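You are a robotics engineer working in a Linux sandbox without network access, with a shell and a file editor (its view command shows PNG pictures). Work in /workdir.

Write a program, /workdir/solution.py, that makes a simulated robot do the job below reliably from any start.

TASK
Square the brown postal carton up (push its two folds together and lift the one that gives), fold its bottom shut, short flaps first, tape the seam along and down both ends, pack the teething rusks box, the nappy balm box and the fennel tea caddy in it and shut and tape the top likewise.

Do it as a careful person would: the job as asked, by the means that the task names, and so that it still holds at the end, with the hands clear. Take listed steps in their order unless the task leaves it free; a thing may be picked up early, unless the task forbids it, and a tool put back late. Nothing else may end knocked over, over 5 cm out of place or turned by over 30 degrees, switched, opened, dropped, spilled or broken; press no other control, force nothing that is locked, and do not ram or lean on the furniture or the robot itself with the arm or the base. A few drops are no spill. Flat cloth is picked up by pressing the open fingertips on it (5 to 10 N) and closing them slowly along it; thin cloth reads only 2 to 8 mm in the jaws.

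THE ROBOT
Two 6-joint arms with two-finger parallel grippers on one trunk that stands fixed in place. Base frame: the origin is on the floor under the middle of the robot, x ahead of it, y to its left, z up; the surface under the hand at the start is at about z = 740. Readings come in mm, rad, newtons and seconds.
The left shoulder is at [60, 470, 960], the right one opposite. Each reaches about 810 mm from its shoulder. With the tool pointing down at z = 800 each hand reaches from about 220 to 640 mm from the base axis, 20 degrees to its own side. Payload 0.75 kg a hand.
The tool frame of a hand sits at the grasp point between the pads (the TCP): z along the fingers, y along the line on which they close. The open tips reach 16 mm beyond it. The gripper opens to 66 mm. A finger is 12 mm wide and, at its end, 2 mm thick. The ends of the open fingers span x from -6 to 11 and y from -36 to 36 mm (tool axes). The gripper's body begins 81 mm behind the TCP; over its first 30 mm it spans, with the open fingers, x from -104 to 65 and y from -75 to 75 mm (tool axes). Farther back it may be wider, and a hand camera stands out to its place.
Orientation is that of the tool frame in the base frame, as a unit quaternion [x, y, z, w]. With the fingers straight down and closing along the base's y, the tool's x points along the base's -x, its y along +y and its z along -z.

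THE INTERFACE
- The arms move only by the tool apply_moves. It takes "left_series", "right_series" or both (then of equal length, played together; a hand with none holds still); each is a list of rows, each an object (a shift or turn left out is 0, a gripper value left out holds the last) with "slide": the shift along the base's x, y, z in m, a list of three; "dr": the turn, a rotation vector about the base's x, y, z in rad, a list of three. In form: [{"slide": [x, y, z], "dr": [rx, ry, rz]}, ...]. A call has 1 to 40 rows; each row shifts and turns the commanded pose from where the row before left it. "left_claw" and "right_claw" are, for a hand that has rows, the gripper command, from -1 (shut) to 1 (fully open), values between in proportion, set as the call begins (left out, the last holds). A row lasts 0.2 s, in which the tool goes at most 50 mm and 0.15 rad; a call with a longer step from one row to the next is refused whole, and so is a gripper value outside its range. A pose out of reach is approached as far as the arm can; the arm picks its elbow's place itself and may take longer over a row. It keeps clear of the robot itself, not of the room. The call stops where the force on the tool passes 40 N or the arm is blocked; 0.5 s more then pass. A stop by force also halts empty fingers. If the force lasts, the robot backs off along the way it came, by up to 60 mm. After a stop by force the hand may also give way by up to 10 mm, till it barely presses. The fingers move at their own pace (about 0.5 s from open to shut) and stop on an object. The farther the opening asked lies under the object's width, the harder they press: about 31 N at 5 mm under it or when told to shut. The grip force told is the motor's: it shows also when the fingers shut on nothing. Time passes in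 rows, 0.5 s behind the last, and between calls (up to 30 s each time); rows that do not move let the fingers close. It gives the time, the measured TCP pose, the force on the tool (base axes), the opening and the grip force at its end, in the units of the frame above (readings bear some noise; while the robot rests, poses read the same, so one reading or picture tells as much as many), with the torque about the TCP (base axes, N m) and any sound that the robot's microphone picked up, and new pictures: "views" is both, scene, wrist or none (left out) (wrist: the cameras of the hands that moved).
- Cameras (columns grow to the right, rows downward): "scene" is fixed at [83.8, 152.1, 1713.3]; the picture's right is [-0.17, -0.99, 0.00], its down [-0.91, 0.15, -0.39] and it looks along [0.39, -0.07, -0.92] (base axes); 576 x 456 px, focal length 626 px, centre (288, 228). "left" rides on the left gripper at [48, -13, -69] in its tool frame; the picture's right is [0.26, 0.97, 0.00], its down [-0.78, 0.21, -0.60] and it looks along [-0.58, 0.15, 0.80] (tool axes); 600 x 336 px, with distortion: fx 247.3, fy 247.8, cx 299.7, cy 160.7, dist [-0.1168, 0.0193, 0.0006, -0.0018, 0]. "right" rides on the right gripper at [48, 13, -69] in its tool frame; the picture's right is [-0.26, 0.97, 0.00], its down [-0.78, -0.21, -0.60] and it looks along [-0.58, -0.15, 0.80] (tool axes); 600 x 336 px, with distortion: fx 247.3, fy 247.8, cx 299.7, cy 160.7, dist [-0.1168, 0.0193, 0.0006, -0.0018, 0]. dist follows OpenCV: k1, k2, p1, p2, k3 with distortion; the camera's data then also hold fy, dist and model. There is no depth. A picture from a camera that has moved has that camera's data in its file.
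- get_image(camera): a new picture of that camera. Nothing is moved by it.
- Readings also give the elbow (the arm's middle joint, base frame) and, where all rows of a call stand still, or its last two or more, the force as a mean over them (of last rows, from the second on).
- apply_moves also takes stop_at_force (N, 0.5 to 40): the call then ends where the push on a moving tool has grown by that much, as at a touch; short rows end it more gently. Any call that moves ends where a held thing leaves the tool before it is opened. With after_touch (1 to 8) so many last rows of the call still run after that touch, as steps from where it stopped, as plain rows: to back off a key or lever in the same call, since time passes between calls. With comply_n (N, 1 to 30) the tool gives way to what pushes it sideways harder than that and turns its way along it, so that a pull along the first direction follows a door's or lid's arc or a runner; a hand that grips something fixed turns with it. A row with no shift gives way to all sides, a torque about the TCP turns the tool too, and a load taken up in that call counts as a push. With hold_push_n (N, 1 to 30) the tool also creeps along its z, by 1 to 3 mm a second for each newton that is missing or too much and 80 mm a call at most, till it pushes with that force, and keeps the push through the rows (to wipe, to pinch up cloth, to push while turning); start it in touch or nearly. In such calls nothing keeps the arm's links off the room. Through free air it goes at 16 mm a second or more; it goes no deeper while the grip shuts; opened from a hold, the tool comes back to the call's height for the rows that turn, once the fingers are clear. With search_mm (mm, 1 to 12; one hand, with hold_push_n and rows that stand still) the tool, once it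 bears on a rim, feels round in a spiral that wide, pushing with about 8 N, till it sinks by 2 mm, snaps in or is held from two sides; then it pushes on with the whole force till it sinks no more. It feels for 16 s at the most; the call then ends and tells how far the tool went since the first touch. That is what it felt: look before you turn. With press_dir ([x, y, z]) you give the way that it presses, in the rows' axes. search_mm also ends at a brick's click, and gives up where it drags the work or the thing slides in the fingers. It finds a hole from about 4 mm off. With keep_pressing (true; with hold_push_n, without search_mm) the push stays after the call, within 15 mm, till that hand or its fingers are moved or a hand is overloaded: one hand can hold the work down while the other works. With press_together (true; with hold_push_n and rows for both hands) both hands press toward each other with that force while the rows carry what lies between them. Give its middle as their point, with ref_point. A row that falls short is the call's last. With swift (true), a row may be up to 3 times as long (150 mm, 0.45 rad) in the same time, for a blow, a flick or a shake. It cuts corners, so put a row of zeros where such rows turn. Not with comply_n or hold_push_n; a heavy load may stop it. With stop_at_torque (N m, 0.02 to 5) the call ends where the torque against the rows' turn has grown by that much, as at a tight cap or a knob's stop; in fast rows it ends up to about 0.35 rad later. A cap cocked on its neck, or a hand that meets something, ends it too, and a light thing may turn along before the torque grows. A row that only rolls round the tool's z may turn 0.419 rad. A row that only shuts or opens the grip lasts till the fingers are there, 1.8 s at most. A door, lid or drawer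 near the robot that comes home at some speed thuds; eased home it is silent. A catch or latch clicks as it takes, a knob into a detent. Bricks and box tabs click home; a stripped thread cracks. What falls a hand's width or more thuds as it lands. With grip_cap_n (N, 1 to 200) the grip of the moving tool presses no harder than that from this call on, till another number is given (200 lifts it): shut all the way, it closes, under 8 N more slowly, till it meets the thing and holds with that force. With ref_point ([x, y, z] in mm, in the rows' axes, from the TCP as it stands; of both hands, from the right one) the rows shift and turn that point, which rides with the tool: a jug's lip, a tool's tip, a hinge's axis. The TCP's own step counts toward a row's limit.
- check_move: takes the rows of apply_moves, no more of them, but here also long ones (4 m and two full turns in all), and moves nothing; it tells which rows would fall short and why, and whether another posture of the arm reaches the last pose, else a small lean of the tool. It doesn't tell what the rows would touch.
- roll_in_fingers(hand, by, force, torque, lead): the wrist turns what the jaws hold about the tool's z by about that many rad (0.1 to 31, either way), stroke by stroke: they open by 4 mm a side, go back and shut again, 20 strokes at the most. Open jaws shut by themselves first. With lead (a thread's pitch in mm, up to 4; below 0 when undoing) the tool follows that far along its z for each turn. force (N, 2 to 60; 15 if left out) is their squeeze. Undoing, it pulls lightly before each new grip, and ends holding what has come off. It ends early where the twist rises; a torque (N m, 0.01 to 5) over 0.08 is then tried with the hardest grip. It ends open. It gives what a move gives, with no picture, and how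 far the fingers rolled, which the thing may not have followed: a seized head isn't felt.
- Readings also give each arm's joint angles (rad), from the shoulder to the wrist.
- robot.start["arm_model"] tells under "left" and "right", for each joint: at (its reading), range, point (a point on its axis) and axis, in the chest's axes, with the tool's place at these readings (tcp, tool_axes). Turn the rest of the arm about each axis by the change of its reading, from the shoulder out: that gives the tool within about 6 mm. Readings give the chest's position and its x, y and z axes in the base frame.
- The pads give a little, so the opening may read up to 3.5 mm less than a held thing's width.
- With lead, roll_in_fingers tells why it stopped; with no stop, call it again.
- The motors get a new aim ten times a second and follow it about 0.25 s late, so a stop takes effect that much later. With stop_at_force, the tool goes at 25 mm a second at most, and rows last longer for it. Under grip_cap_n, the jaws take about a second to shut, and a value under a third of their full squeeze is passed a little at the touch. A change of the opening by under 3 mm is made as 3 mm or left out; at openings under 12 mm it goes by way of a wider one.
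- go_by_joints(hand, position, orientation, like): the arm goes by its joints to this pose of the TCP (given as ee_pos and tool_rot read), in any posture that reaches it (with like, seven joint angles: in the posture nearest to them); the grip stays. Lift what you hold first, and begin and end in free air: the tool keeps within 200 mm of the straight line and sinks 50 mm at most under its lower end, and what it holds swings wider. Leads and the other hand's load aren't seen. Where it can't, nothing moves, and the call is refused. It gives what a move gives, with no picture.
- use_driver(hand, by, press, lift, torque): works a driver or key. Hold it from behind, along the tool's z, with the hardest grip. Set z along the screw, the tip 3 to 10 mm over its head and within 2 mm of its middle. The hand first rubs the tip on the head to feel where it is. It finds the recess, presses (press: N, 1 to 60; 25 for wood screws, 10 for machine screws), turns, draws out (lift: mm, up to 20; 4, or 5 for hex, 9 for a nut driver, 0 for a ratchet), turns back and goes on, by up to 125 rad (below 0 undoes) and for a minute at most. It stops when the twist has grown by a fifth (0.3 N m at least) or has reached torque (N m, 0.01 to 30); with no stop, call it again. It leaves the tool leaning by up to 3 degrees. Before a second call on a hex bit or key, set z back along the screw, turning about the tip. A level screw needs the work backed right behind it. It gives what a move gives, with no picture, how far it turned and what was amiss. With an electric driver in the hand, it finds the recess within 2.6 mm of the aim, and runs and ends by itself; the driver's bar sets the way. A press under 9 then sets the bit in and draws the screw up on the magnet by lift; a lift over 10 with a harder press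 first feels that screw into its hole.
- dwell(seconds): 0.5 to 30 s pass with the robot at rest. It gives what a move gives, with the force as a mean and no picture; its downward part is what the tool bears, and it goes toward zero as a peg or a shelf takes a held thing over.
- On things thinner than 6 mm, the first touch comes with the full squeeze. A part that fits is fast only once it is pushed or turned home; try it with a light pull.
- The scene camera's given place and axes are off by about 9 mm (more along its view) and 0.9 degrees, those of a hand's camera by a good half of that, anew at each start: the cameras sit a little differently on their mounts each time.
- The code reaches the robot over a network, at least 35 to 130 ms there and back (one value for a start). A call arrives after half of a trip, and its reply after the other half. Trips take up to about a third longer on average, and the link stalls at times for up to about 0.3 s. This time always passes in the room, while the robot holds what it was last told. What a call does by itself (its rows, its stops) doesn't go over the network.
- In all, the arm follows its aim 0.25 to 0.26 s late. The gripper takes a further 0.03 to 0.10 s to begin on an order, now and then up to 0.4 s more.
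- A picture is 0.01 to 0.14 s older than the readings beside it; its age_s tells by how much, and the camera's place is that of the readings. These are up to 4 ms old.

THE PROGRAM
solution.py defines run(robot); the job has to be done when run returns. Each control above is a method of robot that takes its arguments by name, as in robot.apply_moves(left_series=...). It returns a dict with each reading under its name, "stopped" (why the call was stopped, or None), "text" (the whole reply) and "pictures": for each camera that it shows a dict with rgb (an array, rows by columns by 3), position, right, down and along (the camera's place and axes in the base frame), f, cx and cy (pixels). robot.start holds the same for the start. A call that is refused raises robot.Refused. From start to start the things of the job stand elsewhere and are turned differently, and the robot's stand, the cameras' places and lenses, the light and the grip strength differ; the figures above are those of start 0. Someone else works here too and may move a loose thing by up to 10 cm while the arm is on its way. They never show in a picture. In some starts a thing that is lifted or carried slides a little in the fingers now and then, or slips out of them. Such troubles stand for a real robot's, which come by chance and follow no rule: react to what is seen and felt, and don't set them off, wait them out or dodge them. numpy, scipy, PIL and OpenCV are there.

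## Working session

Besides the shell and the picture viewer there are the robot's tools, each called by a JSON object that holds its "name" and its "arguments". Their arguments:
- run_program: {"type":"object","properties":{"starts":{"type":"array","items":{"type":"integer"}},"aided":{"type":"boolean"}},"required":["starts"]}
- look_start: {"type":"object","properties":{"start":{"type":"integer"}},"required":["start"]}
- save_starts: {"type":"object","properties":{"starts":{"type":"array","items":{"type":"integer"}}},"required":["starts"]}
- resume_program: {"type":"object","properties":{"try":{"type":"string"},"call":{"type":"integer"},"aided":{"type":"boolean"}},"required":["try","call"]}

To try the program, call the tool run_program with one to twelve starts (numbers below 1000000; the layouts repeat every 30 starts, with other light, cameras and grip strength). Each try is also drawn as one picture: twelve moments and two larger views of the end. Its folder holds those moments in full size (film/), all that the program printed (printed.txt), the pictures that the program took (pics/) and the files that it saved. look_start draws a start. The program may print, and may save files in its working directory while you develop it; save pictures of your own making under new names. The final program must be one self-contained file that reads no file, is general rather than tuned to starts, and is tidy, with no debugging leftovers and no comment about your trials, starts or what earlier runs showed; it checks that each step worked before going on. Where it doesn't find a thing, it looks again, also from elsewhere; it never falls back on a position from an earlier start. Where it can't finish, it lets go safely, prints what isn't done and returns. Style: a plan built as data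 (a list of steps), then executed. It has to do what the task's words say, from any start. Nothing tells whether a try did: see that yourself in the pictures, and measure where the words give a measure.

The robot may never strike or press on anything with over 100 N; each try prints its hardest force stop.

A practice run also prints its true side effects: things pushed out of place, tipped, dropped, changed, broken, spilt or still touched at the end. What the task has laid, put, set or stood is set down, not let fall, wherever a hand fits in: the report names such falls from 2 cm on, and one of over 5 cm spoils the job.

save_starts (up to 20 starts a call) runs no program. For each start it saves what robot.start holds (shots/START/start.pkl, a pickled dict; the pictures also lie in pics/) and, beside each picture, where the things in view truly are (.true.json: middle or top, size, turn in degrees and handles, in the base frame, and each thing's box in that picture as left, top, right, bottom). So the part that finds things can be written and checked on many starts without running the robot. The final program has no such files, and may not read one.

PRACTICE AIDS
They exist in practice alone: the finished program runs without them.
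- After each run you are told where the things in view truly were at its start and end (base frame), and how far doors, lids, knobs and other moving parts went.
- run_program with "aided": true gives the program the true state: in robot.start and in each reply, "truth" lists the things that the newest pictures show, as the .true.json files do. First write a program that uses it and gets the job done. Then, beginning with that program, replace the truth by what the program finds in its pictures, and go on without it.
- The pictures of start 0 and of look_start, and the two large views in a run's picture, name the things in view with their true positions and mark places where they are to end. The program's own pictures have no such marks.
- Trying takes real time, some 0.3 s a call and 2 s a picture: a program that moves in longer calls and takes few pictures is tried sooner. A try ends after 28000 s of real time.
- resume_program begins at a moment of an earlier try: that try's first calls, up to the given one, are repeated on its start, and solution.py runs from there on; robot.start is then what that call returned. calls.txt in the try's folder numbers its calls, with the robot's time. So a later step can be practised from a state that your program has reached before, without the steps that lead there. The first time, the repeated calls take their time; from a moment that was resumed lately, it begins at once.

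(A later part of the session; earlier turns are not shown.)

```bash
cd /workdir; cat dev/f/e_eyes.py; cat dev/f/i_plan.py; cat dev/B; cat dev/ov.py | head -200
```

```text
# ---------------------------------------------------------------- looking

# What the robot learns about itself from its pictures, with how far each number may be off at first: the scene
# camera's error, and for each hand its joints' offsets and its camera's error in the tool's axes.
SCENE = slice(0, 6)
JOINTS = {"left": slice(6, 12), "right": slice(18, 24)}
MOUNT = {"left": slice(12, 18), "right": slice(24, 30)}
FIRST_DOUBT = np.r_[0.8, 0.8, 0.8, 9, 9, 15, [0.6, 0.5, 0.5, 1.5, 1.5, 1.5, 0.4, 0.4, 0.4, 1, 1, 1] * 2]
# How far a camera may be off beyond that in any one picture.
SCENE_DOUBT, HAND_DOUBT = np.repeat([0.03, 0.4], 3), np.repeat([0.25, 0.8], 3)

Model = namedtuple("Model", "parts guess sigma handicap", defaults=[0])


class Eyes:
    """The three cameras, and what is known of how they and the arms truly sit."""

    def __init__(self, robot, arms):
        self.robot, self.arms = robot, arms
        self.whites = {}
        self.errors, self.cov = np.zeros(30), np.diag(FIRST_DOUBT ** 2)

    def picture(self, camera):
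        return self.robot.get_image(camera=camera)["pictures"][camera]

    def calibrate(self):
        """From over the table: each hand camera's mount by its open fingers, and each camera's tint by the table."""
        self.whites["scene"] = View(self.picture("scene")).white
        for name, hand in self.arms.hands.items():
            view = View(self.picture(name))
            self.whites[name] = view.white
            view.into(inverted(hand.reading), ZERO)
            view.blind = place(fingers(hand.opening, 31, 60, 2, "robot"), *BASE[:2])
            tips = place(fingers(hand.opening, 0, 35), *BASE[:2])
            self.errors[MOUNT[name]] = fit({0: view}, lambda x: tips, np.zeros(6), np.diag([0.1] * 3 + [36] * 3)).x

    def view(self, camera):
        """A new picture. Its `links` tell how its camera's error hangs on the robot's errors."""
        view = View(self.picture(camera), self.whites[camera])
        view.blind = [part for name, hand in self.arms.hands.items() if name != camera for part in arm_parts(hand)]
        view.links = np.zeros((6, 30))
        if camera in HANDS:
            hand = self.arms.hands[camera]
            view.into(inverted(hand.reading), ZERO)
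            view.correct(self.errors[MOUNT[camera]])
            view.into(hand.pose, hand.pose.position)
            view.blind += place(fingers(hand.opening, -1, 80, 1.5, "robot"), *hand.pose[:2])
            jacobian = forward(camera, hand.joints).jacobian
            view.links[:, JOINTS[camera]] = np.r_[jacobian[3:], np.radians(1000 * jacobian[:3])]
            view.links[:, MOUNT[camera]] = np.kron(np.eye(2), hand.pose.axes)
            view.doubt = HAND_DOUBT
        else:
            view.correct(self.errors[SCENE])
            view.links[:, SCENE] = np.eye(6)
            view.doubt = SCENE_DOUBT
        return view

    def locate(self, views, models, finalists=1, least=0.5):
        """Fits the models to the first view and the best few to all views, and learns from where the cameras turn out
        to be with the best one. Gives that model's index and parameters, which the cameras' errors follow, or None if
        less than the share `least` of its outline is found."""
        count = len(models[0].guess)
        places = {count + 6 * k: view for k, view in enumerate(views)}
        links = np.vstack([np.zeros((count, 30))] + [view.links for view in views])
        guesses = [np.r_[model.guess, np.zeros(6 * len(views))] for model in models]
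        covs = [links @ self.cov @ links.T + np.diag(np.hstack([model.sigma] + [view.doubt for view in views]) ** 2)
                for model in models]
        fits = [fit({count: views[0]}, model.parts, *prior) for model, *prior in zip(models, guesses, covs)]

        def merit(index):
            return fits[index].score - models[index].handicap

        best = sorted(range(len(models)), key=merit)[-finalists:]
        for index in best if views[1:] else ():
            found = fits[index]
            for k in list(places)[1:]:
                found = fit({k: places[k]}, models[index].parts, found.x, found.cov)
            fits[index] = fit(places, models[index].parts, guesses[index], covs[index], found.x)
        index = max(best, key=merit)
        found, guess, cov = fits[index], guesses[index], covs[index]
        if np.sort(found.found)[len(views) // 2] < least:
            return None
        gain = self.cov @ links.T @ np.linalg.pinv(cov)
        self.errors = self.errors + gain @ (found.x - guess)
        self.cov = mix(self.cov - gain @ (cov - found.cov) @ gain.T, np.diag(FIRST_DOUBT ** 2), 0.004)
        for name, hand in self.arms.hands.items():
            hand.correct(np.radians(self.errors[JOINTS[name]]))
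        return index, found.x

    def carton(self, expected, cameras):
        """The carton, taken to be about as in one of the expected states, or shifted from there."""
        def model(carton):
            flat, lying, shut = carton.opening < 6, carton.stance == "lying", min(carton.left, carton.right) > 80
            return Model(lambda x: Carton(carton.stance, *x[:8]).parts(), carton[1:],
                         [15, 15, 4, 0.5 if flat else 6 if lying else 2] + [0 if lying or shut else 8] * 4,
                         0 if carton == expected[0] else 2 if carton in expected else 5)

        views = [self.view(camera) for camera in ("scene", *cameras)]
        guesses = [*expected, *(search(views[0], carton, "kraft", 160, range(-35, 36, 7)) for carton in expected)]
        found = self.locate(views, [model(carton) for carton in guesses], len(expected))
        check(found, "the carton isn't to be seen as expected")
        return Carton(guesses[found[0]].stance, *found[1][:8])

    def thing(self, camera, expected, reach, least=0.5):
        """A thing that rests as one of the expected, about there or up to `reach` away; None if it isn't seen."""
        def model(thing):
            return Model(lambda x: Thing(*thing[:-3], *x[:3]).parts(), thing[-3:], [8, 8, 6 if period else 0])

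        view, period = self.view(camera), expected[0].period
        turns = np.array_split(range(-period // 2, period // 2 + 1, 10), 1 + period // 180)
        guesses = [*expected, *(search(view, thing, thing.colour, far, some)
                                for thing in expected for some in turns for far in (25, reach))]
        found = self.locate([view], [model(thing) for thing in guesses], least=least)
        if found:
            (x, y, yaw), before = found[1][:3], expected[0].yaw
            return guesses[found[0]]._replace(x=x, y=y, yaw=before + wrap(yaw - before, period or 360))

    def held_gun(self, carton, slip, carried):
        """The gun in the right hand, the carton under it, and the gun's `slip`: its turn and shift in the fingers.
        Where it was just `carried` through the air, it may have slid a good way."""
        hand = self.arms.right.pose

        def gun(x):
            axes = from_rotvec(np.radians(x[9:12])) @ hand.axes @ GUN_GRIP.axes.T @ from_rotvec(np.radians(x[3:6]))
            return Pose(hand.position + x[12:15] + axes @ (x[6:9] - GUN_GRIP.position), axes)

        def shut(x):
            return Carton(carton.stance, *x[:3], carton.opening, 89.5, 89.5, 92, 92)

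        def parts(x):
            return place(GUN.solids, *gun(x)[:2]) + shut(x).parts()

        models = [Model(parts, np.r_[carton[1:4], slip + [0, 0, turn, 0, 0, 0]], [3, 3, 1, 1, 1, 4, 3, 0.7, 2])
                  for turn in range(-24, 25, 6)]
        slides = product((-10, 0, 10, 20), (0, 20), (0, -15)) if carried else [(0, 0, 0)]
        models += [Model(parts, np.r_[carton[1:4], slip + [0, turn, 0, along, 0, deep]], [3, 3, 1, 2, 5, 5, 9, 1, 7], 4)
                   for turn, along, deep in slides]
        found = self.locate([self.view(camera) for camera in ("right", "scene", "left")], models)
        check(found, "the tape gun isn't to be seen in the hand")
        return gun(found[1]), shut(found[1]), found[1][3:9]

    def colour_at(self, camera, colour, *groups):
        """For each group of points: how like the colour the picture is at those that it shows."""
        view, likes = self.view(camera), []
        for points in groups:
            depth = np.linalg.norm(points - view.eye, axis=1)
            pixels = view.project(points)
            seen = view.inside(pixels) & (cast(view.blind, view.eye, (points - view.eye) / depth[:, None])[0] > depth)
            likes.append(np.where(seen, view.read(view.likeness(colour), pixels), np.nan))
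        return likes
# ---------------------------------------------------------------- the plan

# `back` is how many of the steps before it are done over when a step is tried again, and `place` is where both hands
# reach the standing carton for it.
Step = namedtuple("Step", "what action arguments back place", defaults=[(), 0, None])
ATTEMPTS = 4

PLAN = [
    Step("find the carton", survey),
    Step("draw the flat carton into reach", drag_into_reach),
    Step("square the carton up", square_up, back=1),
    Step("stand it bottom up", stand_up, back=1),
    Step("spread the long bottom flaps", spread_long_flaps, place=INVERTED_PLACE),
    Step("fold the short bottom flaps", fold_bottom_short_flaps, place=INVERTED_PLACE),
    Step("turn the seam toward the gun", slide, BOTTOM_TAPING_PLACE),
    Step("fold the long bottom flaps", fold_bottom_long_flaps, place=BOTTOM_TAPING_PLACE),
    Step("keep the seam in the gun's reach", drag_shut, BOTTOM_TAPING_PLACE, back=1),
    Step("hold the bottom shut", hold_shut, back=2),
    Step("tape the bottom", tape_seam, back=3),
    Step("put the tape gun back", put_gun_away),
    Step("make sure of the bottom's tape", check_tape, back=5),
    Step("tip the carton over", tip_over),
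    Step("set it on its bottom", set_upright),
    Step("pack the teething rusks box", pack, (RUSKS, 70, 46, (22, -12, 0), 0, ((-20, -13), (-44, -13))),
         place=PACKING_PLACE),
    Step("pack the nappy balm box", pack, (BALM, 34, 40, (16, -12, -15), 90, ((45, -12), (-17, -12))),
         place=PACKING_PLACE),
    Step("pack the fennel tea caddy", pack, (CADDY, 72, 53, (22, 10, 0), 0, ((-12, 45), (-12, 45))),
         place=PACKING_PLACE),
    Step("turn the carton for its short flaps", slide, SHUTTING_PLACE),
    Step("fold the short top flaps", fold_top_short_flaps, place=SHUTTING_PLACE),
    Step("turn the seam toward the gun", slide, TOP_TAPING_PLACE),
    Step("fold the long top flaps", fold_top_long_flaps, place=TOP_TAPING_PLACE),
    Step("keep the seam in the gun's reach", drag_shut, TOP_TAPING_PLACE, back=1),
    Step("hold the top shut", hold_shut, back=2),
    Step("tape the top", tape_seam, back=3),
    Step("put the tape gun back", put_gun_away),
    Step("make sure of the top's tape", check_tape, back=5),
    Step("take the hands away", Job.stand_clear),
]


def succeeds(job, steps):
    """Carries out the steps. After a mishap it frees the hands and looks how things stand."""
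    try:
        for step in steps:
            if step.place and max(job.carton.left, job.carton.right) < 25:
                slide(job, *step.place, slack=3)
            step.action(job, *step.arguments)
            job.might_be = []
        return True
    except job.mishaps as mishap:
        print(f"Trying to {step.what}: {mishap}.")
    for remedy in (Job.put_back, Job.let_go, tidy_gun, Job.take_stock):
        try:
            remedy(job)
        except job.mishaps as mishap:
            print(f"After that: {mishap}.")
    return False


def run(robot):
    job = Job(robot)
    for index, step in enumerate(PLAN):
        for job.attempt in range(ATTEMPTS):
            if succeeds(job, PLAN[index - (step.back if job.attempt else 0):index + 1]):
                break
        else:
            print("Not done:", "; ".join(step.what for step in PLAN[index:]))
            return
    print("The carton is packed and taped.")
#!/usr/bin/env python3
# B [truth=ctg] [until=N] [halt=1] [dump=0] [from=RUNDIR:STEP[:k]] | B final : build solution.py
import sys, glob, pickle, py_compile
src = ''.join(open(f).read().rstrip() + '\n\n\n' for f in sorted(glob.glob('/workdir/dev/f/*.py'))).rstrip() + '\n'
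if sys.argv[1:] != ['final']:
    C = dict(truth='')
    for a in sys.argv[1:]:
        k, v = a.split('='); C[k] = int(v) if v.isdigit() else v
    if 'fault' in C:   # fault=31@2:23,3:10/32@...
        def home(n):
            R = pickle.loads(pickle.load(open(sorted(glob.glob('/workdir/runs/*_start%s/steps.pkl' % n))[-1], 'rb'))[2])['readings']; return list(R['left_ee_pos']) + list(R['right_ee_pos'])
        C['fault'] = [(home(k.split('@')[0]), dict(tuple(map(int, f.split(':'))) for f in k.split('@')[1].split(','))) for k in C['fault'].split('/')]
    if 'from' in C:
        d, step, *k = C.pop('from').split(':'); L = []
        with open(glob.glob('/workdir/runs/%s*' % d)[0] + '/steps.pkl', 'rb') as f:
            while True:
                try: L.append(pickle.load(f))
                except EOFError: break
        C['call'], C['first'], C['state'] = [l for l in L if l[1] == int(step)][int(k[0]) if k else 0]; print('resume', glob.glob('/workdir/runs/%s*' % d)[0], 'call', C['call'])
    src += '\nCFG = %r\n' % C + open('/workdir/dev/ov.py').read()
open('/workdir/solution.py', 'w').write(src); py_compile.compile('/workdir/solution.py', doraise=True)

# ================================================================ DEV OVERLAY
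import pickle, os, time, traceback
np.set_printoptions(precision=1, suppress=True, linewidth=200)
def log(*a):
    with open('log.txt', 'a') as f: f.write(' '.join(' '.join(str(x) for x in a).split()).replace('[ ', '[') + '\n')
def I(v): return np.round(v).astype(int)
class Rec:
    def __init__(s, robot):
        s.r = robot; s.start = s.last = robot.start; s.Refused = robot.Refused; s.n = CFG.get('call', 0); s.T = {}; s.pics = {}
    def __getattr__(s, name):
        def call(**kw):
            r = getattr(s.r, name)(**kw); s.n += 1
            if name == 'get_image':
                s.pics.update(r['pictures']); s.T.update({t['name'].replace('brown postal carton', 'c'): t for t in r.get('truth', [])})
            else:
                s.last = r; s.T = {}; s.pics = {}
                if r['stopped']: log(s.n, 'STOP', r['stopped'][:90])
                if r.get('heard') and 'rip' not in r['heard']: log(s.n, 'HEARD', r['heard'])
            return r
        return call
def true_carton(T, like):
    P, Q, D, E = [], [], [], []; th = np.nan; fl = np.full(8, np.nan)
    for k, sg in (('c left wall', 0), ('c right wall', 0), ('c back wall', 1)):
        if k in T: th = 180 - T[k]['now'] if sg else T[k]['now']
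    if np.isnan(th): th = 2 if like.opening < 6 else 88
    d = vec(cosd(th), 0, sind(th)); mid = dict(front=-86.75 * d, back=86.75 * d, left=-121.75 * X, right=121.75 * X); ax = dict(front=-X, back=X, left=d, right=-d)
    if th < 12 and 'c' in T: return Carton('lying', *T['c']['centre'][:2], T['c']['yaw'], th)
    for k, t in T.items():
        w = k.split()
        if k == 'c': P.append(mid['front']); Q.append(t['centre'])
        elif w[0] == 'c' and w[-1] == 'wall': P.append(mid[w[1]]); Q.append(t['centre'])
        elif w[0] == 'c' and w[-1] == 'flap':
            e = 1 if w[2] == 'top' else -1; fl[list(mid).index(w[1]) + 2 + 2 * e] = t['now']
            P.append(mid[w[1]] + e * Y * (47 if w[1] in ('left', 'right') else 50.5)); Q.append(t['pivot']); D.append(-e * ax[w[1]] * 60); E.append(vec(*t['axis']) * 60)
    if len(P) < 2 or not D: return None
    P, Q = np.array(P), np.array(Q); R = Rotation.align_vectors(np.r_[Q - Q.mean(0), E], np.r_[P - P.mean(0), D])[0].as_matrix(); G = Q.mean(0) - R @ P.mean(0)
    k = np.argmax(np.abs(R[2]))
    if k == 2:
        if 'c' in T: return Carton('lying', *T['c']['centre'][:2], T['c']['yaw'], th)
        return Carton('lying', *(G - 86.75 * R @ d)[:2], heading(R[:, 0]), th)
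    if k == 0: st = 'on end'; up = R[:, 1]; n = R[:, 0] * np.sign(R[2, 0]); yaw = heading(-up)
    else:
        st = 'upright' if R[2, 1] > 0 else 'inverted'; up = R[:, 1] * np.sign(R[2, 1]); n = R[:, 0] * np.sign(R[:, 0] @ rot(Z, like.yaw)[:, 0]); yaw = heading(n)
    f = fl[4:] if up @ R[:, 1] > 0 else fl[:4]
    return Carton(st, G[0], G[1], yaw, th if up @ R[:, 1] > 0 else 180 - th, *(f[:2] if np.cross(n, up) @ R[:, 2] > 0 else f[1::-1]), *(f[2:] if n @ R[:, 0] > 0 else f[:1:-1]))
def true_thing(T, thing):
    if isinstance(thing, list): thing = thing[0]
    t = [t for k, t in T.items() if thing.name in k]
    if not t: return None
    t = t[0]; yaw = thing.yaw + (wrap(t['yaw'] - thing.yaw, thing.period) if thing.period else 0)
    if thing.name == 'tape gun':
        tilt = t.get('tilt', 0); d = vec(*t['handles'][0]) - t['centre']
        thing = GUN_RESTS[0 if tilt < 40 else 1 if tilt > 140 else 2]
    return thing._replace(x=t['centre'][0], y=t['centre'][1], yaw=yaw)
def true_gun(T, pose):
    g = T.get('red tape gun'); Rk = pose.axes @ GUN_GRIP.axes.T
    if not g: return None
    c = vec(*g['centre']); d = vec(*g['handles'][0]) - c; z = unit(Rk[:, 2] * vec(1, 1, 0) + 1e-6 * X) * sind(g['tilt']) + Z * cosd(g['tilt'])
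    return Pose(c, Rotation.align_vectors([d, z * 60], [vec(-93.7, -17.5, 0), Z * 60])[0].as_matrix())
THINGS = {t.name: t for t in (RUSKS, BALM, CADDY, GUN)}
def plain(v):
    if isinstance(v, Thing): return ('Thing', v.name, *v[2:])
    if isinstance(v, (Carton, Pose, Load)): return (type(v).__name__, *v)
    if isinstance(v, (list, tuple)): return [plain(u) for u in v]
    if isinstance(v, dict): return {k: plain(u) for k, u in v.items()}
    return v
def fancy(v):
    if isinstance(v, tuple): return Thing(*THINGS[v[1]][:2 - len(v)], *v[2:]) if v[0] == 'Thing' else globals()[v[0]](*v[1:])
    if isinstance(v, list): return [fancy(u) for u in v]
    if isinstance(v, dict): return {k: fancy(u) for k, u in v.items()}
    return v
def eye_state(e): return plain({k: v for k, v in e.__dict__.items() if k not in ('robot', 'arms', 'finger_views')})
def dump(e, kind, args, state):
    r = e.robot
    if not CFG.get('dump', 1): return
    pics = {c: {**p, 'rgb': cv2.imencode('.png', p['rgb'])[1]} for c, p in r.pics.items()}
    with open('cases.pkl', 'ab') as f: pickle.dump(dict(kind=kind, n=r.n, step=CFG.get('now'), args=plain(args), eyes=state, pics=pics, T=r.T, readings={k: v for k, v in r.last.items() if k not in ('pictures', 'text', 'truth', 'arm_model')}), f)
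def fmt(c): return '%s %s' % (c.stance, I(np.nan_to_num(vec(*c[1:]), nan=999))) if c else 'None'
_carton, _thing, _held = Eyes.carton, Eyes.thing, getattr(Eyes, 'held_gun', None)
def e_carton(e, expected, cameras):
    st = eye_state(e); t0 = time.process_time(); err = None
    try: c = _carton(e, expected, cameras)
    except Trouble as x: c, err = None, x
    t = true_carton(e.robot.T, c or expected[0]); dump(e, 'carton', (expected, list(cameras)), st)
    log(e.robot.n, 'carton', len(cameras) + 1, fmt(t or c), *(('err', np.nan_to_num(vec(*c[1:4]) - vec(*t[1:4])), I(np.nan_to_num(vec(*c[4:]) - vec(*t[4:])))) if c and t else ('' if c else 'UNSEEN',)), '%.1fs' % (time.process_time() - t0))
    if 'c' in CFG['truth'] and t: return Carton(t.stance, *np.where(np.isnan(t[1:]), expected[0][1:], t[1:]))
    if err: raise err
    return c
def e_thing(e, camera, thing, reach, *a, **kw):
    st = eye_state(e); c = _thing(e, camera, thing, reach, *a, **kw); t = true_thing(e.robot.T, thing); dump(e, 'thing', (camera, thing, reach), st)
    g = e.robot.T.get('red tape gun') if len(thing) > 1 else None
    log(e.robot.n, thing[0].name[:8], I((t or c)[-3:]) if t or c else '', *(('err', vec(*c[-3:]) - vec(*t[-3:])) if c and t else ('' if c else 'UNSEEN',)), *(('roll', t and t.roll, c and c.roll, g and (g.get('tilt'), g['centre'][2], g['handles'][0][2])) if len(thing) > 1 else ()))
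    return t if 't' in CFG['truth'] else c
def e_held(e, *args, carried=False):
    args = args + (carried,) if len(args) < 3 else args
    st = eye_state(e)
    try: r = _held(e, *args)
    finally: dump(e, 'held', args, st)
    t = true_gun(e.robot.T, e.arms.right.pose); CFG['gun'] = (r[0], t)
    return (t, *r[1:]) if 'g' in CFG['truth'] and t else r
Eyes.carton, Eyes.thing, Eyes.held_gun = e_carton, e_thing, e_held
_col = Eyes.colour_at
def e_col(e, camera, colour, *groups):
    st = eye_state(e); r = _col(e, camera, colour, *groups); dump(e, 'colour', (camera, colour, groups), st)
    if len(r) == 1 and colour == 'orange': pass
    elif len(r) == 1: log(e.robot.n, 'COLOUR', colour, 'median %.2f' % np.nanmedian(r[0]), (r[0] < .7).sum(), 'of', np.isfinite(r[0]).sum())
    else: log(e.robot.n, 'COLOUR tape', I(np.nan_to_num(100 * (np.minimum(r[1], r[2]) - np.fmin(r[0], r[3])), nan=999)))
    return r
Eyes.colour_at = e_col
_span = Squaring.span
def s_span(s):
    v = _span(s); log(s.arms.robot.n, 'span %.1f' % v); return v
Squaring.span = s_span
_tgo = Taping.go
def t_go(s, *W, **kw):
    r = _tgo(s, *W, **kw); c, t = CFG['gun']; R = s.arms.robot; site = s.site(); loc = lambda g: site.axes.T @ (g.position + g.axes @ ROLLER - site.position); w = W[-1]
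    tc = true_carton(R.T, s.job.carton); pit = lambda g: np.degrees(np.arctan2(-g.axes[2, 0], g.axes[:, 0] @ site.axes[:, 0])); est = loc(c)
    if tc and t: site = moved(tc.site(), 5.25 * Z)
    log(R.n, 'T', I(w[:3]), w[3] if len(w) > 3 else '', '>', *((I(loc(t)), 'p%.0f' % pit(t), 'e', I(est - loc(t))) if t else (I(est), 'p%.0f' % pit(c))), 'M%.1f' % R.last['right_ft_torque'][1], 'w%.0f' % s.arms.right.opening, 'tw%.0f/%.0f' % (s.twist, s.job.gun_slip[2]), 'D%d' % np.linalg.norm(forward('right', s.arms.right.joints).wrist - shoulder('right')), R.last.get('heard') or '')
    return r
Taping.go = t_go
LIM = vec([-3.05, 3.05], [-1.81, 1.22], [0.035, 3.1], [-3.05, 3.05], [-1.83, 2.19], [-3.05, 3.05])
_aims = Hand.aims
def h_aims(h, poses):
    q = h.joints
    for p in [h.goal] + poses:
        q1 = inverse(h.name, p, q)
        if (q1 < LIM[:, 0]).any() or (q1 > LIM[:, 1]).any() or np.abs(q1 - q).max() > .6 or q1[2] < .3: log('!! joints', h.name, I(p.position), I(np.degrees(q)), I(np.degrees(q1))); break
        q = q1
    return _aims(h, poses)
Hand.aims = h_aims
_go = Arms.go
def a_go(a, *args, **kw):
    if CFG.get('boom') and a.robot.n >= CFG['boom']: CFG['boom'] = None; CFG['boomed'] = 8; raise Trouble('injected')
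    _go(a, *args, **kw)
    if CFG.get('snap') and (CFG.get('boomed', 0) > 0 or 1 < CFG['snap'] <= a.robot.n):
        CFG['boomed'] = CFG.get('boomed', 0) - 1; a.robot.get_image(camera='scene'); log(a.robot.n, 'snap', fmt(true_carton(a.robot.T, Carton('lying', 0, 0, 0))), I(a.left.tip), I(a.right.tip))
    with open('moves.txt', 'a') as f:
        for n, h in a.hands.items():
            if n in kw: f.write(' '.join(('%d %s %s e%s %.1f F%s w%.1f' % (a.robot.n, n[0], I(h.tip), h.pose.position - h.goal.position, np.degrees(np.linalg.norm(to_rotvec(h.pose.axes @ h.goal.axes.T))), I(h.force), h.opening)).split()).replace('[ ', '[') + '\n')
Arms.go = a_go
_job = Job.__init__
def j_init(job, robot):
    if 'state' not in CFG: return _job(job, robot)
    S = pickle.loads(CFG['state'])
    if 'left_ee_pos' not in robot.start: robot.start = robot.last = {**robot.start, **S['readings']}
    _job(job, robot)
    job.__dict__.update(fancy(S['job'])); job.eyes.__dict__.update(fancy(S['eyes']))
    for n, h in job.arms.hands.items(): h.__dict__.update(fancy(S[n]))
Job.__init__ = j_init
def logged(i, step):
    def action(job, *a):
        job.attempt = max(job.attempt, CFG.get('attempt', 0)); r = job.arms.robot; CFG['now'] = step.action.__name__
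        S = dict(job=plain({k: v for k, v in job.__dict__.items() if k not in ('arms', 'eyes', 'put_back', 'carried', 'mishaps')}), eyes=eye_state(job.eyes), readings={k: v for k, v in r.last.items() if k not in ('pictures', 'text', 'truth', 'arm_model')}, **{n: plain(h.__dict__) for n, h in job.arms.hands.items()})
        with open('steps.pkl', 'ab') as f: pickle.dump((r.n, i, pickle.dumps(S)), f)
        log('=====', i, step.action.__name__, 'call', r.n, 't%d' % r.last['time_s'])
        if i > CFG.get('until', 99): raise SystemError('until')
        F = CFG.setdefault('faults', next((k[1] for k in CFG.get('fault', []) if np.linalg.norm(np.r_[r.start['left_ee_pos'], r.start['right_ee_pos']] - k[0]) < 3), CFG.get('everywhere', {})))
        CFG['boom'] = r.n + F.pop(i) if i in F else None
        try: return step.action(job, *a)
        except Trouble as x:
            log('TROUBLE', x); CFG['boom'] = None
            if CFG.get('halt'): raise SystemError('halt')
            raise
    return step._replace(action=action)
def drop_test(job):
    arms = job.arms; rng = np.random.default_rng(CFG['seed']); CFG['seed'] += 1
    take_gun(job); pose = arms.right.goal; g = within(pose, inverted(GUN_GRIP))
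    arms.go(speed=20, right=Pose(pose.position + rng.uniform(-20, 40) * Z, rot(g.axes[:, 2], -rng.uniform(0, 14)) @ pose.axes))
    if CFG.get('beside'):
        tp = Taping(job); arms.go(tp.site(), 20, right=tp.pose(rng.uniform(90, 160), rng.uniform(-165, -150), rng.uniform(25, 45), aside=rng.uniform(-175, -135)))
    arms.right.load, job.carried = Load(), None
    arms.grip(right=rng.choice([27, 30, 40, 66])); arms.wait(2); log('DROPPED')
    arms.fly(right=moved(arms.right.goal, 80 * Z))
def slip_test(job):
    arms = job.arms; rng = np.random.default_rng(CFG['seed']); CFG['seed'] += 1
    a, m = rng.uniform(0, 90), rng.uniform(8, 30)
    slip = vec(0, rng.uniform(-3, 18), 0, m * sind(a), 0, -min(m * cosd(a), 20)); log('SLIP', slip)
    grip = Pose(GUN_GRIP.position - slip[3:], rot(Y, -slip[1]) @ GUN_GRIP.axes)
    gun = close_in(job, 'right', GUN, GUN_GRIP, 53, least=.38); arms.go(gun.site(), 8, right=grip)
    job.gun_place, job.gun_slip, job.gun_astray = job.gun_place or gun, np.zeros(6), True
    arms.grip(right=0); job.carried = Carried("right", lambda: lay_gun_down(job))
    slip += np.sign(slip) * SLIP_NOISE
    arms.go(speed=12, turn=0.06, right=raising(gun, slip)[1:]); arms.right.load = gun_load(GUN_WEIGHT)
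    try: log('APPROACH', Taping(job).approach(), job.gun_slip)
    except Trouble as x: log('LOST', x)
    if CFG['slips'] < 0: job.gun_slip = slip
    lay_gun_down(job); tidy_gun(job)
def grip_test(job, x, z, tilt):
    global GUN_GRIP
    GUN_GRIP = Pose(vec(x, -17.5, z), rot(Y, tilt) @ DOWN); log('GRIP', x, z, tilt)
    take_gun(job); t = Taping(job)
    try: t.approach(); t.far_end()
    except Trouble as e: log('LOST', e)
    log('slip', job.gun_slip); job.gun_slip = np.zeros(6); t.break_off()
_unw = Arms.unwind
def a_unw(a, h):
    q = h.angles.copy(); n = a.robot.n; _unw(a, h)
    if a.robot.n != n: log(n, 'UNWIND', h.name, I(np.degrees(q)), I(np.degrees(h.angles)), h.pose.position - h.goal.position)
```

```bash
cd /workdir; cat dev/f/c_see.py | sed -n 150,312p; ls runs/137_start57; grep -n "^61[5-9]\|^62[0-3]" runs/137_start57/calls.txt | cut -c1-400
```

```text
            along = (self.warm * a + self.sunny * b) / (a * a + b * b)
            aside = np.abs(self.warm * b - self.sunny * a) / (a * a + b * b)
            like = ramp(along, 0, 1) * ramp(aside, 2 * wide, wide) * (ramp(along, 2.8, 2) if colour == "kraft" else 1)
            self.maps[colour] = like.astype(np.float32)
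        return self.maps[colour]


def corners_of(parts):
    return np.concatenate([origin + solid.corners @ axes.T for origin, axes, solid in parts])


Outline = namedtuple("Outline", "ends share normal colour")


def points_on(parts, ends, share):
    corners = corners_of(parts)
    return corners[ends[:, 0]] + (corners[ends[:, 1]] - corners[ends[:, 0]]) * share[:, None]


def outline(view, parts, error, spacing):
    """Points on the visible edges: the edge's corners, how far along it, the outward normal in the picture, and the
    colour that ends there ("" where only the shading changes)."""
    eye = view.camera(error)[0]
    edges, first = [], 0
    for k, (origin, axes, solid) in enumerate(parts):
        facing = solid.normals @ (axes.T @ (eye - origin)) > solid.offsets
        one, other = facing[solid.edges[:, 2]], facing[solid.edges[:, 3]]
        rows = np.c_[solid.edges[:, :2] + first, np.full(len(one), k), one != other]
        edges.append(rows[(one != other) | (one & other & solid.creased)])
        first += len(solid.corners)
    edges = np.concatenate(edges)
    a, b = corners_of(parts)[edges[:, :2].T]
    sight = eye - (a + b) / 2
    length = np.linalg.norm(np.cross(b - a, sight), axis=1) / (sight ** 2).sum(1) * view.K[0, 0]
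    counts = np.minimum(60, length / spacing + 0.6).astype(int)
    share = np.concatenate([(np.arange(count) + 0.5) / max(count, 1) for count in counts])
    edges = np.repeat(edges, counts, axis=0)
    ends, index, rim = edges[:, :2], edges[:, 2], edges[:, 3] > 0

    points = points_on(parts, ends, share)
    pixels = view.project(points, error)
    along = view.project(points_on(parts, ends, share + 0.01), error) - pixels
    normal = np.c_[along[:, 1], -along[:, 0]] / (np.linalg.norm(along, axis=1)[:, None] + 1e-9)
    middles = np.array([origin + axes @ solid.middle for origin, axes, solid in parts])
    inward = view.project(points + 0.02 * (middles[index] - points), error) - pixels
    normal *= np.where((inward * normal).sum(1) > 0, -1, 1)[:, None]

    everything = parts + view.blind
    depth = np.linalg.norm(points - eye, axis=1)
    visible = view.inside(pixels) & (cast(everything, eye, (points - eye) / depth[:, None])[0] > depth - 1)
    beside = np.clip(5 * view.K[0, 0] / depth, 2, 5)[:, None] * normal
    behind, which, far_normal = cast(everything, eye, view.rays(pixels + beside, error))
    near_normal = cast(parts, eye, view.rays(pixels - beside, error))[2]
    colours = np.array([part.solid.colour for part in everything] + ["none"])
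    differs = colours[which] != colours[index]
    shaded = (np.abs(behind - depth) > 25) | ((far_normal * near_normal).sum(1) < 0.8)
    keep = visible & (which < len(parts)) & (differs | shaded)
    return Outline(ends[keep], share[keep], normal[keep], np.where(rim & differs, colours[index], "")[keep])


def steps_near(view, pixels, normal, colours, reach):
    """The four clearest steps in the picture along each normal: how many pixels away, and how clear (0 to 1)."""
    offsets = np.arange(-reach - 2, reach + 2.1, 0.5)
    tangent = np.c_[-normal[:, 1], normal[:, 0]]

    def fall(image, k):
        line = pixels[k, None] + offsets[:, None] * normal[k, None]
        profile = sum(view.read(image, line + aside * tangent[k, None]) for aside in (-2, 0, 2)) / 3
        return profile[:, :-4] - profile[:, 4:]

    steep = np.zeros((len(pixels), len(offsets) - 4))
    for colour in set(colours):
        k = colours == colour
        if colour:
            steep[k] = fall(view.likeness(colour), k) / 0.25
        else:
            steep[k] = np.sqrt(sum(fall(image, k) ** 2 for image in (view.light, view.warm, view.sunny))) / 0.09
    before, here, after = steep[:, :-2], steep[:, 1:-1], steep[:, 2:]
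    peaks = np.where((here > before) & (here >= after) & (here > 0.2), here, 0)
    best = np.argsort(-peaks, 1)[:, :4]
    before, here, after, peaks = (np.take_along_axis(v, best, 1) for v in (before, here, after, peaks))
    between = 0.25 * np.clip((before - after) / np.minimum(before - 2 * here + after, -1e-6), -1, 1)
    return offsets[3:-3][best] + between, peaks ** 2 / (1 + peaks ** 2)


Fit = namedtuple("Fit", "x cov found score")


def fit(views, model, guess, cov, start=None):
    """Moves a model's parameters, known with this covariance, until its edges lie on those in the pictures.

    model(x) gives the parts, and `views` maps the place in x of each camera's error to its view. The result has the
    parameters, their covariance, the share of the outline that was found in each view, and a score to compare by."""
    variances, directions = np.linalg.eigh(cov)
    root = (directions * np.sqrt(np.abs(variances)))[:, variances > 1e-8]
    strayed = np.linalg.pinv(root) @ ((guess if start is None else start) - guess)
    random, count = np.random.default_rng(0), len(strayed)
    for farthest, tries, spacing in ((45, 120, 8), (10, 10, 5), (4, 1, 5))[0 if start is None else 1:]:
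        x = guess + root @ strayed
        parts, nudged = model(x), [(near, model(near)) for near in x + 0.05 * root.T]
        rows = []
        for k, view in views.items():
            ends, share, normal, colours = outline(view, parts, x[k:k + 6], spacing)
            if len(ends):
                pixels = view.project(points_on(parts, ends, share), x[k:k + 6])
                shifted = vec(*[view.project(points_on(other, ends, share), near[k:k + 6]) for near, other in nudged])
                slopes = ((shifted - pixels) * normal).sum(2).T / 0.05
                reach = np.clip(2.5 * np.sqrt((slopes ** 2).sum(1).mean()), 4, farthest)
                rows.append((slopes, *steps_near(view, pixels, normal, colours, reach), np.full(len(ends), reach),
                             (colours != "") | ((colours != "").mean() < 0.25), np.full(len(ends), k)))
        if not rows:
            return Fit(guess, cov, np.zeros(len(views)), 0.0)
        slopes, steps, clear, reach, rim, source = map(np.concatenate, zip(*rows))
        weight = np.where(rim, 1, 0.5) / 6
        products = (slopes[:, :, None] * slopes[:, None]).reshape(len(slopes), -1)
        moves = random.normal(size=(tries, count))
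        moves *= np.minimum(1, 0.6 * reach.max() / np.sqrt(((moves @ slopes.T) ** 2).mean(1) + 1e-9))[:, None]
        moves[0] = 0
        for width in np.geomspace(max(1.5, reach.max() / 4), 1.2, 12):
            miss = steps - (moves @ slopes.T)[..., None]
            pull = clear * np.exp(-0.5 * (miss / width) ** 2)
            support = pull.sum(2)
            pull *= (weight / (support + 0.2) / width ** 2)[..., None]
            curvature = (pull.sum(2) @ products).reshape(tries, count, -1) + np.eye(count)
            moves += np.linalg.solve(curvature, ((pull * miss).sum(2) @ slopes - strayed - moves)[..., None])[..., 0]
        scores = np.log1p(support / 0.2) @ weight - 0.5 * ((strayed + moves) ** 2).sum(1)
        best = np.argmax(scores)
        strayed = strayed + moves[best]
    found = vec(*[(support[best] > 0.15)[on].sum() / max(12, on.sum()) for on in (rim & (source == k) for k in views)])
    score = scores[best] - 0.8 * weight.sum()
    return Fit(guess + root @ strayed, root @ np.linalg.inv(curvature[best]) @ root.T, found, score)


def search(view, thing, colour, reach, turns):
    """The thing, shifted by up to `reach` and turned by one of `turns` to where its colour fits the picture best."""
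    corners = corners_of([part for part in thing.parts() if part.solid.colour == colour])
    middle = vec(thing.x, thing.y, corners[:, 2].mean())
    radius = 1.3 * np.linalg.norm(corners - middle, axis=1).max()
    step = radius / 24
    offsets = step * np.arange(-24 - int(reach / step), 25 + int(reach / step))
    plane = middle + np.stack(np.meshgrid(offsets, offsets, [0], indexing="ij"), -1).reshape(-1, 3)
    rays = (plane - view.eye) / np.linalg.norm(plane - view.eye, axis=1)[:, None]
    pixels, shape = view.project(plane), (len(offsets), -1)
    seen = (view.inside(pixels) & (cast(view.blind, view.eye, rays)[1] < 0)).reshape(shape).astype(np.float32)
    like = seen * view.read(view.likeness(colour), pixels.reshape(*shape, 2))
    central = rays[np.abs(plane - middle).max(1) < 24.5 * step]

    def mean(mask):
        total, count = (cv2.matchTemplate(image, mask, cv2.TM_CCORR) for image in (like, seen))
        return total / (count + 0.15 * mask.sum() + 1e-6)

    finds = []
    for turn in turns:
        turned = thing._replace(yaw=thing.yaw + turn)
        parts = turned.parts()
        coloured = vec(*[part.solid.colour == colour for part in parts], False)
        mask = coloured[cast(parts, view.eye, central)[1]].reshape(49, 49).astype(np.float32)
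        score = mean(mask) - mean(cv2.dilate(mask, np.ones((7, 7))) - mask)
        shift = offsets[24 + np.array(np.unravel_index(score.argmax(), score.shape))]
        finds.append((score.max(), turned._replace(x=thing.x + shift[0], y=thing.y + shift[1])))
    return max(finds, key=lambda find: find[0])[1]


calls.txt
checks.txt
film
film.png
log.txt
moves.txt
pics
printed.txt
solution.py
steps.pkl
615:615 1115.0 s get_image
616:616 1118.4 s dwell
617:617 1119.5 s apply_moves
618:618 1122.3 s apply_moves
619:619 1126.5 s apply_moves
620:620 1131.1 s apply_moves
621:621 1136.9 s apply_moves
622:622 1138.3 s apply_moves
623:623 1140.5 s apply_moves
```

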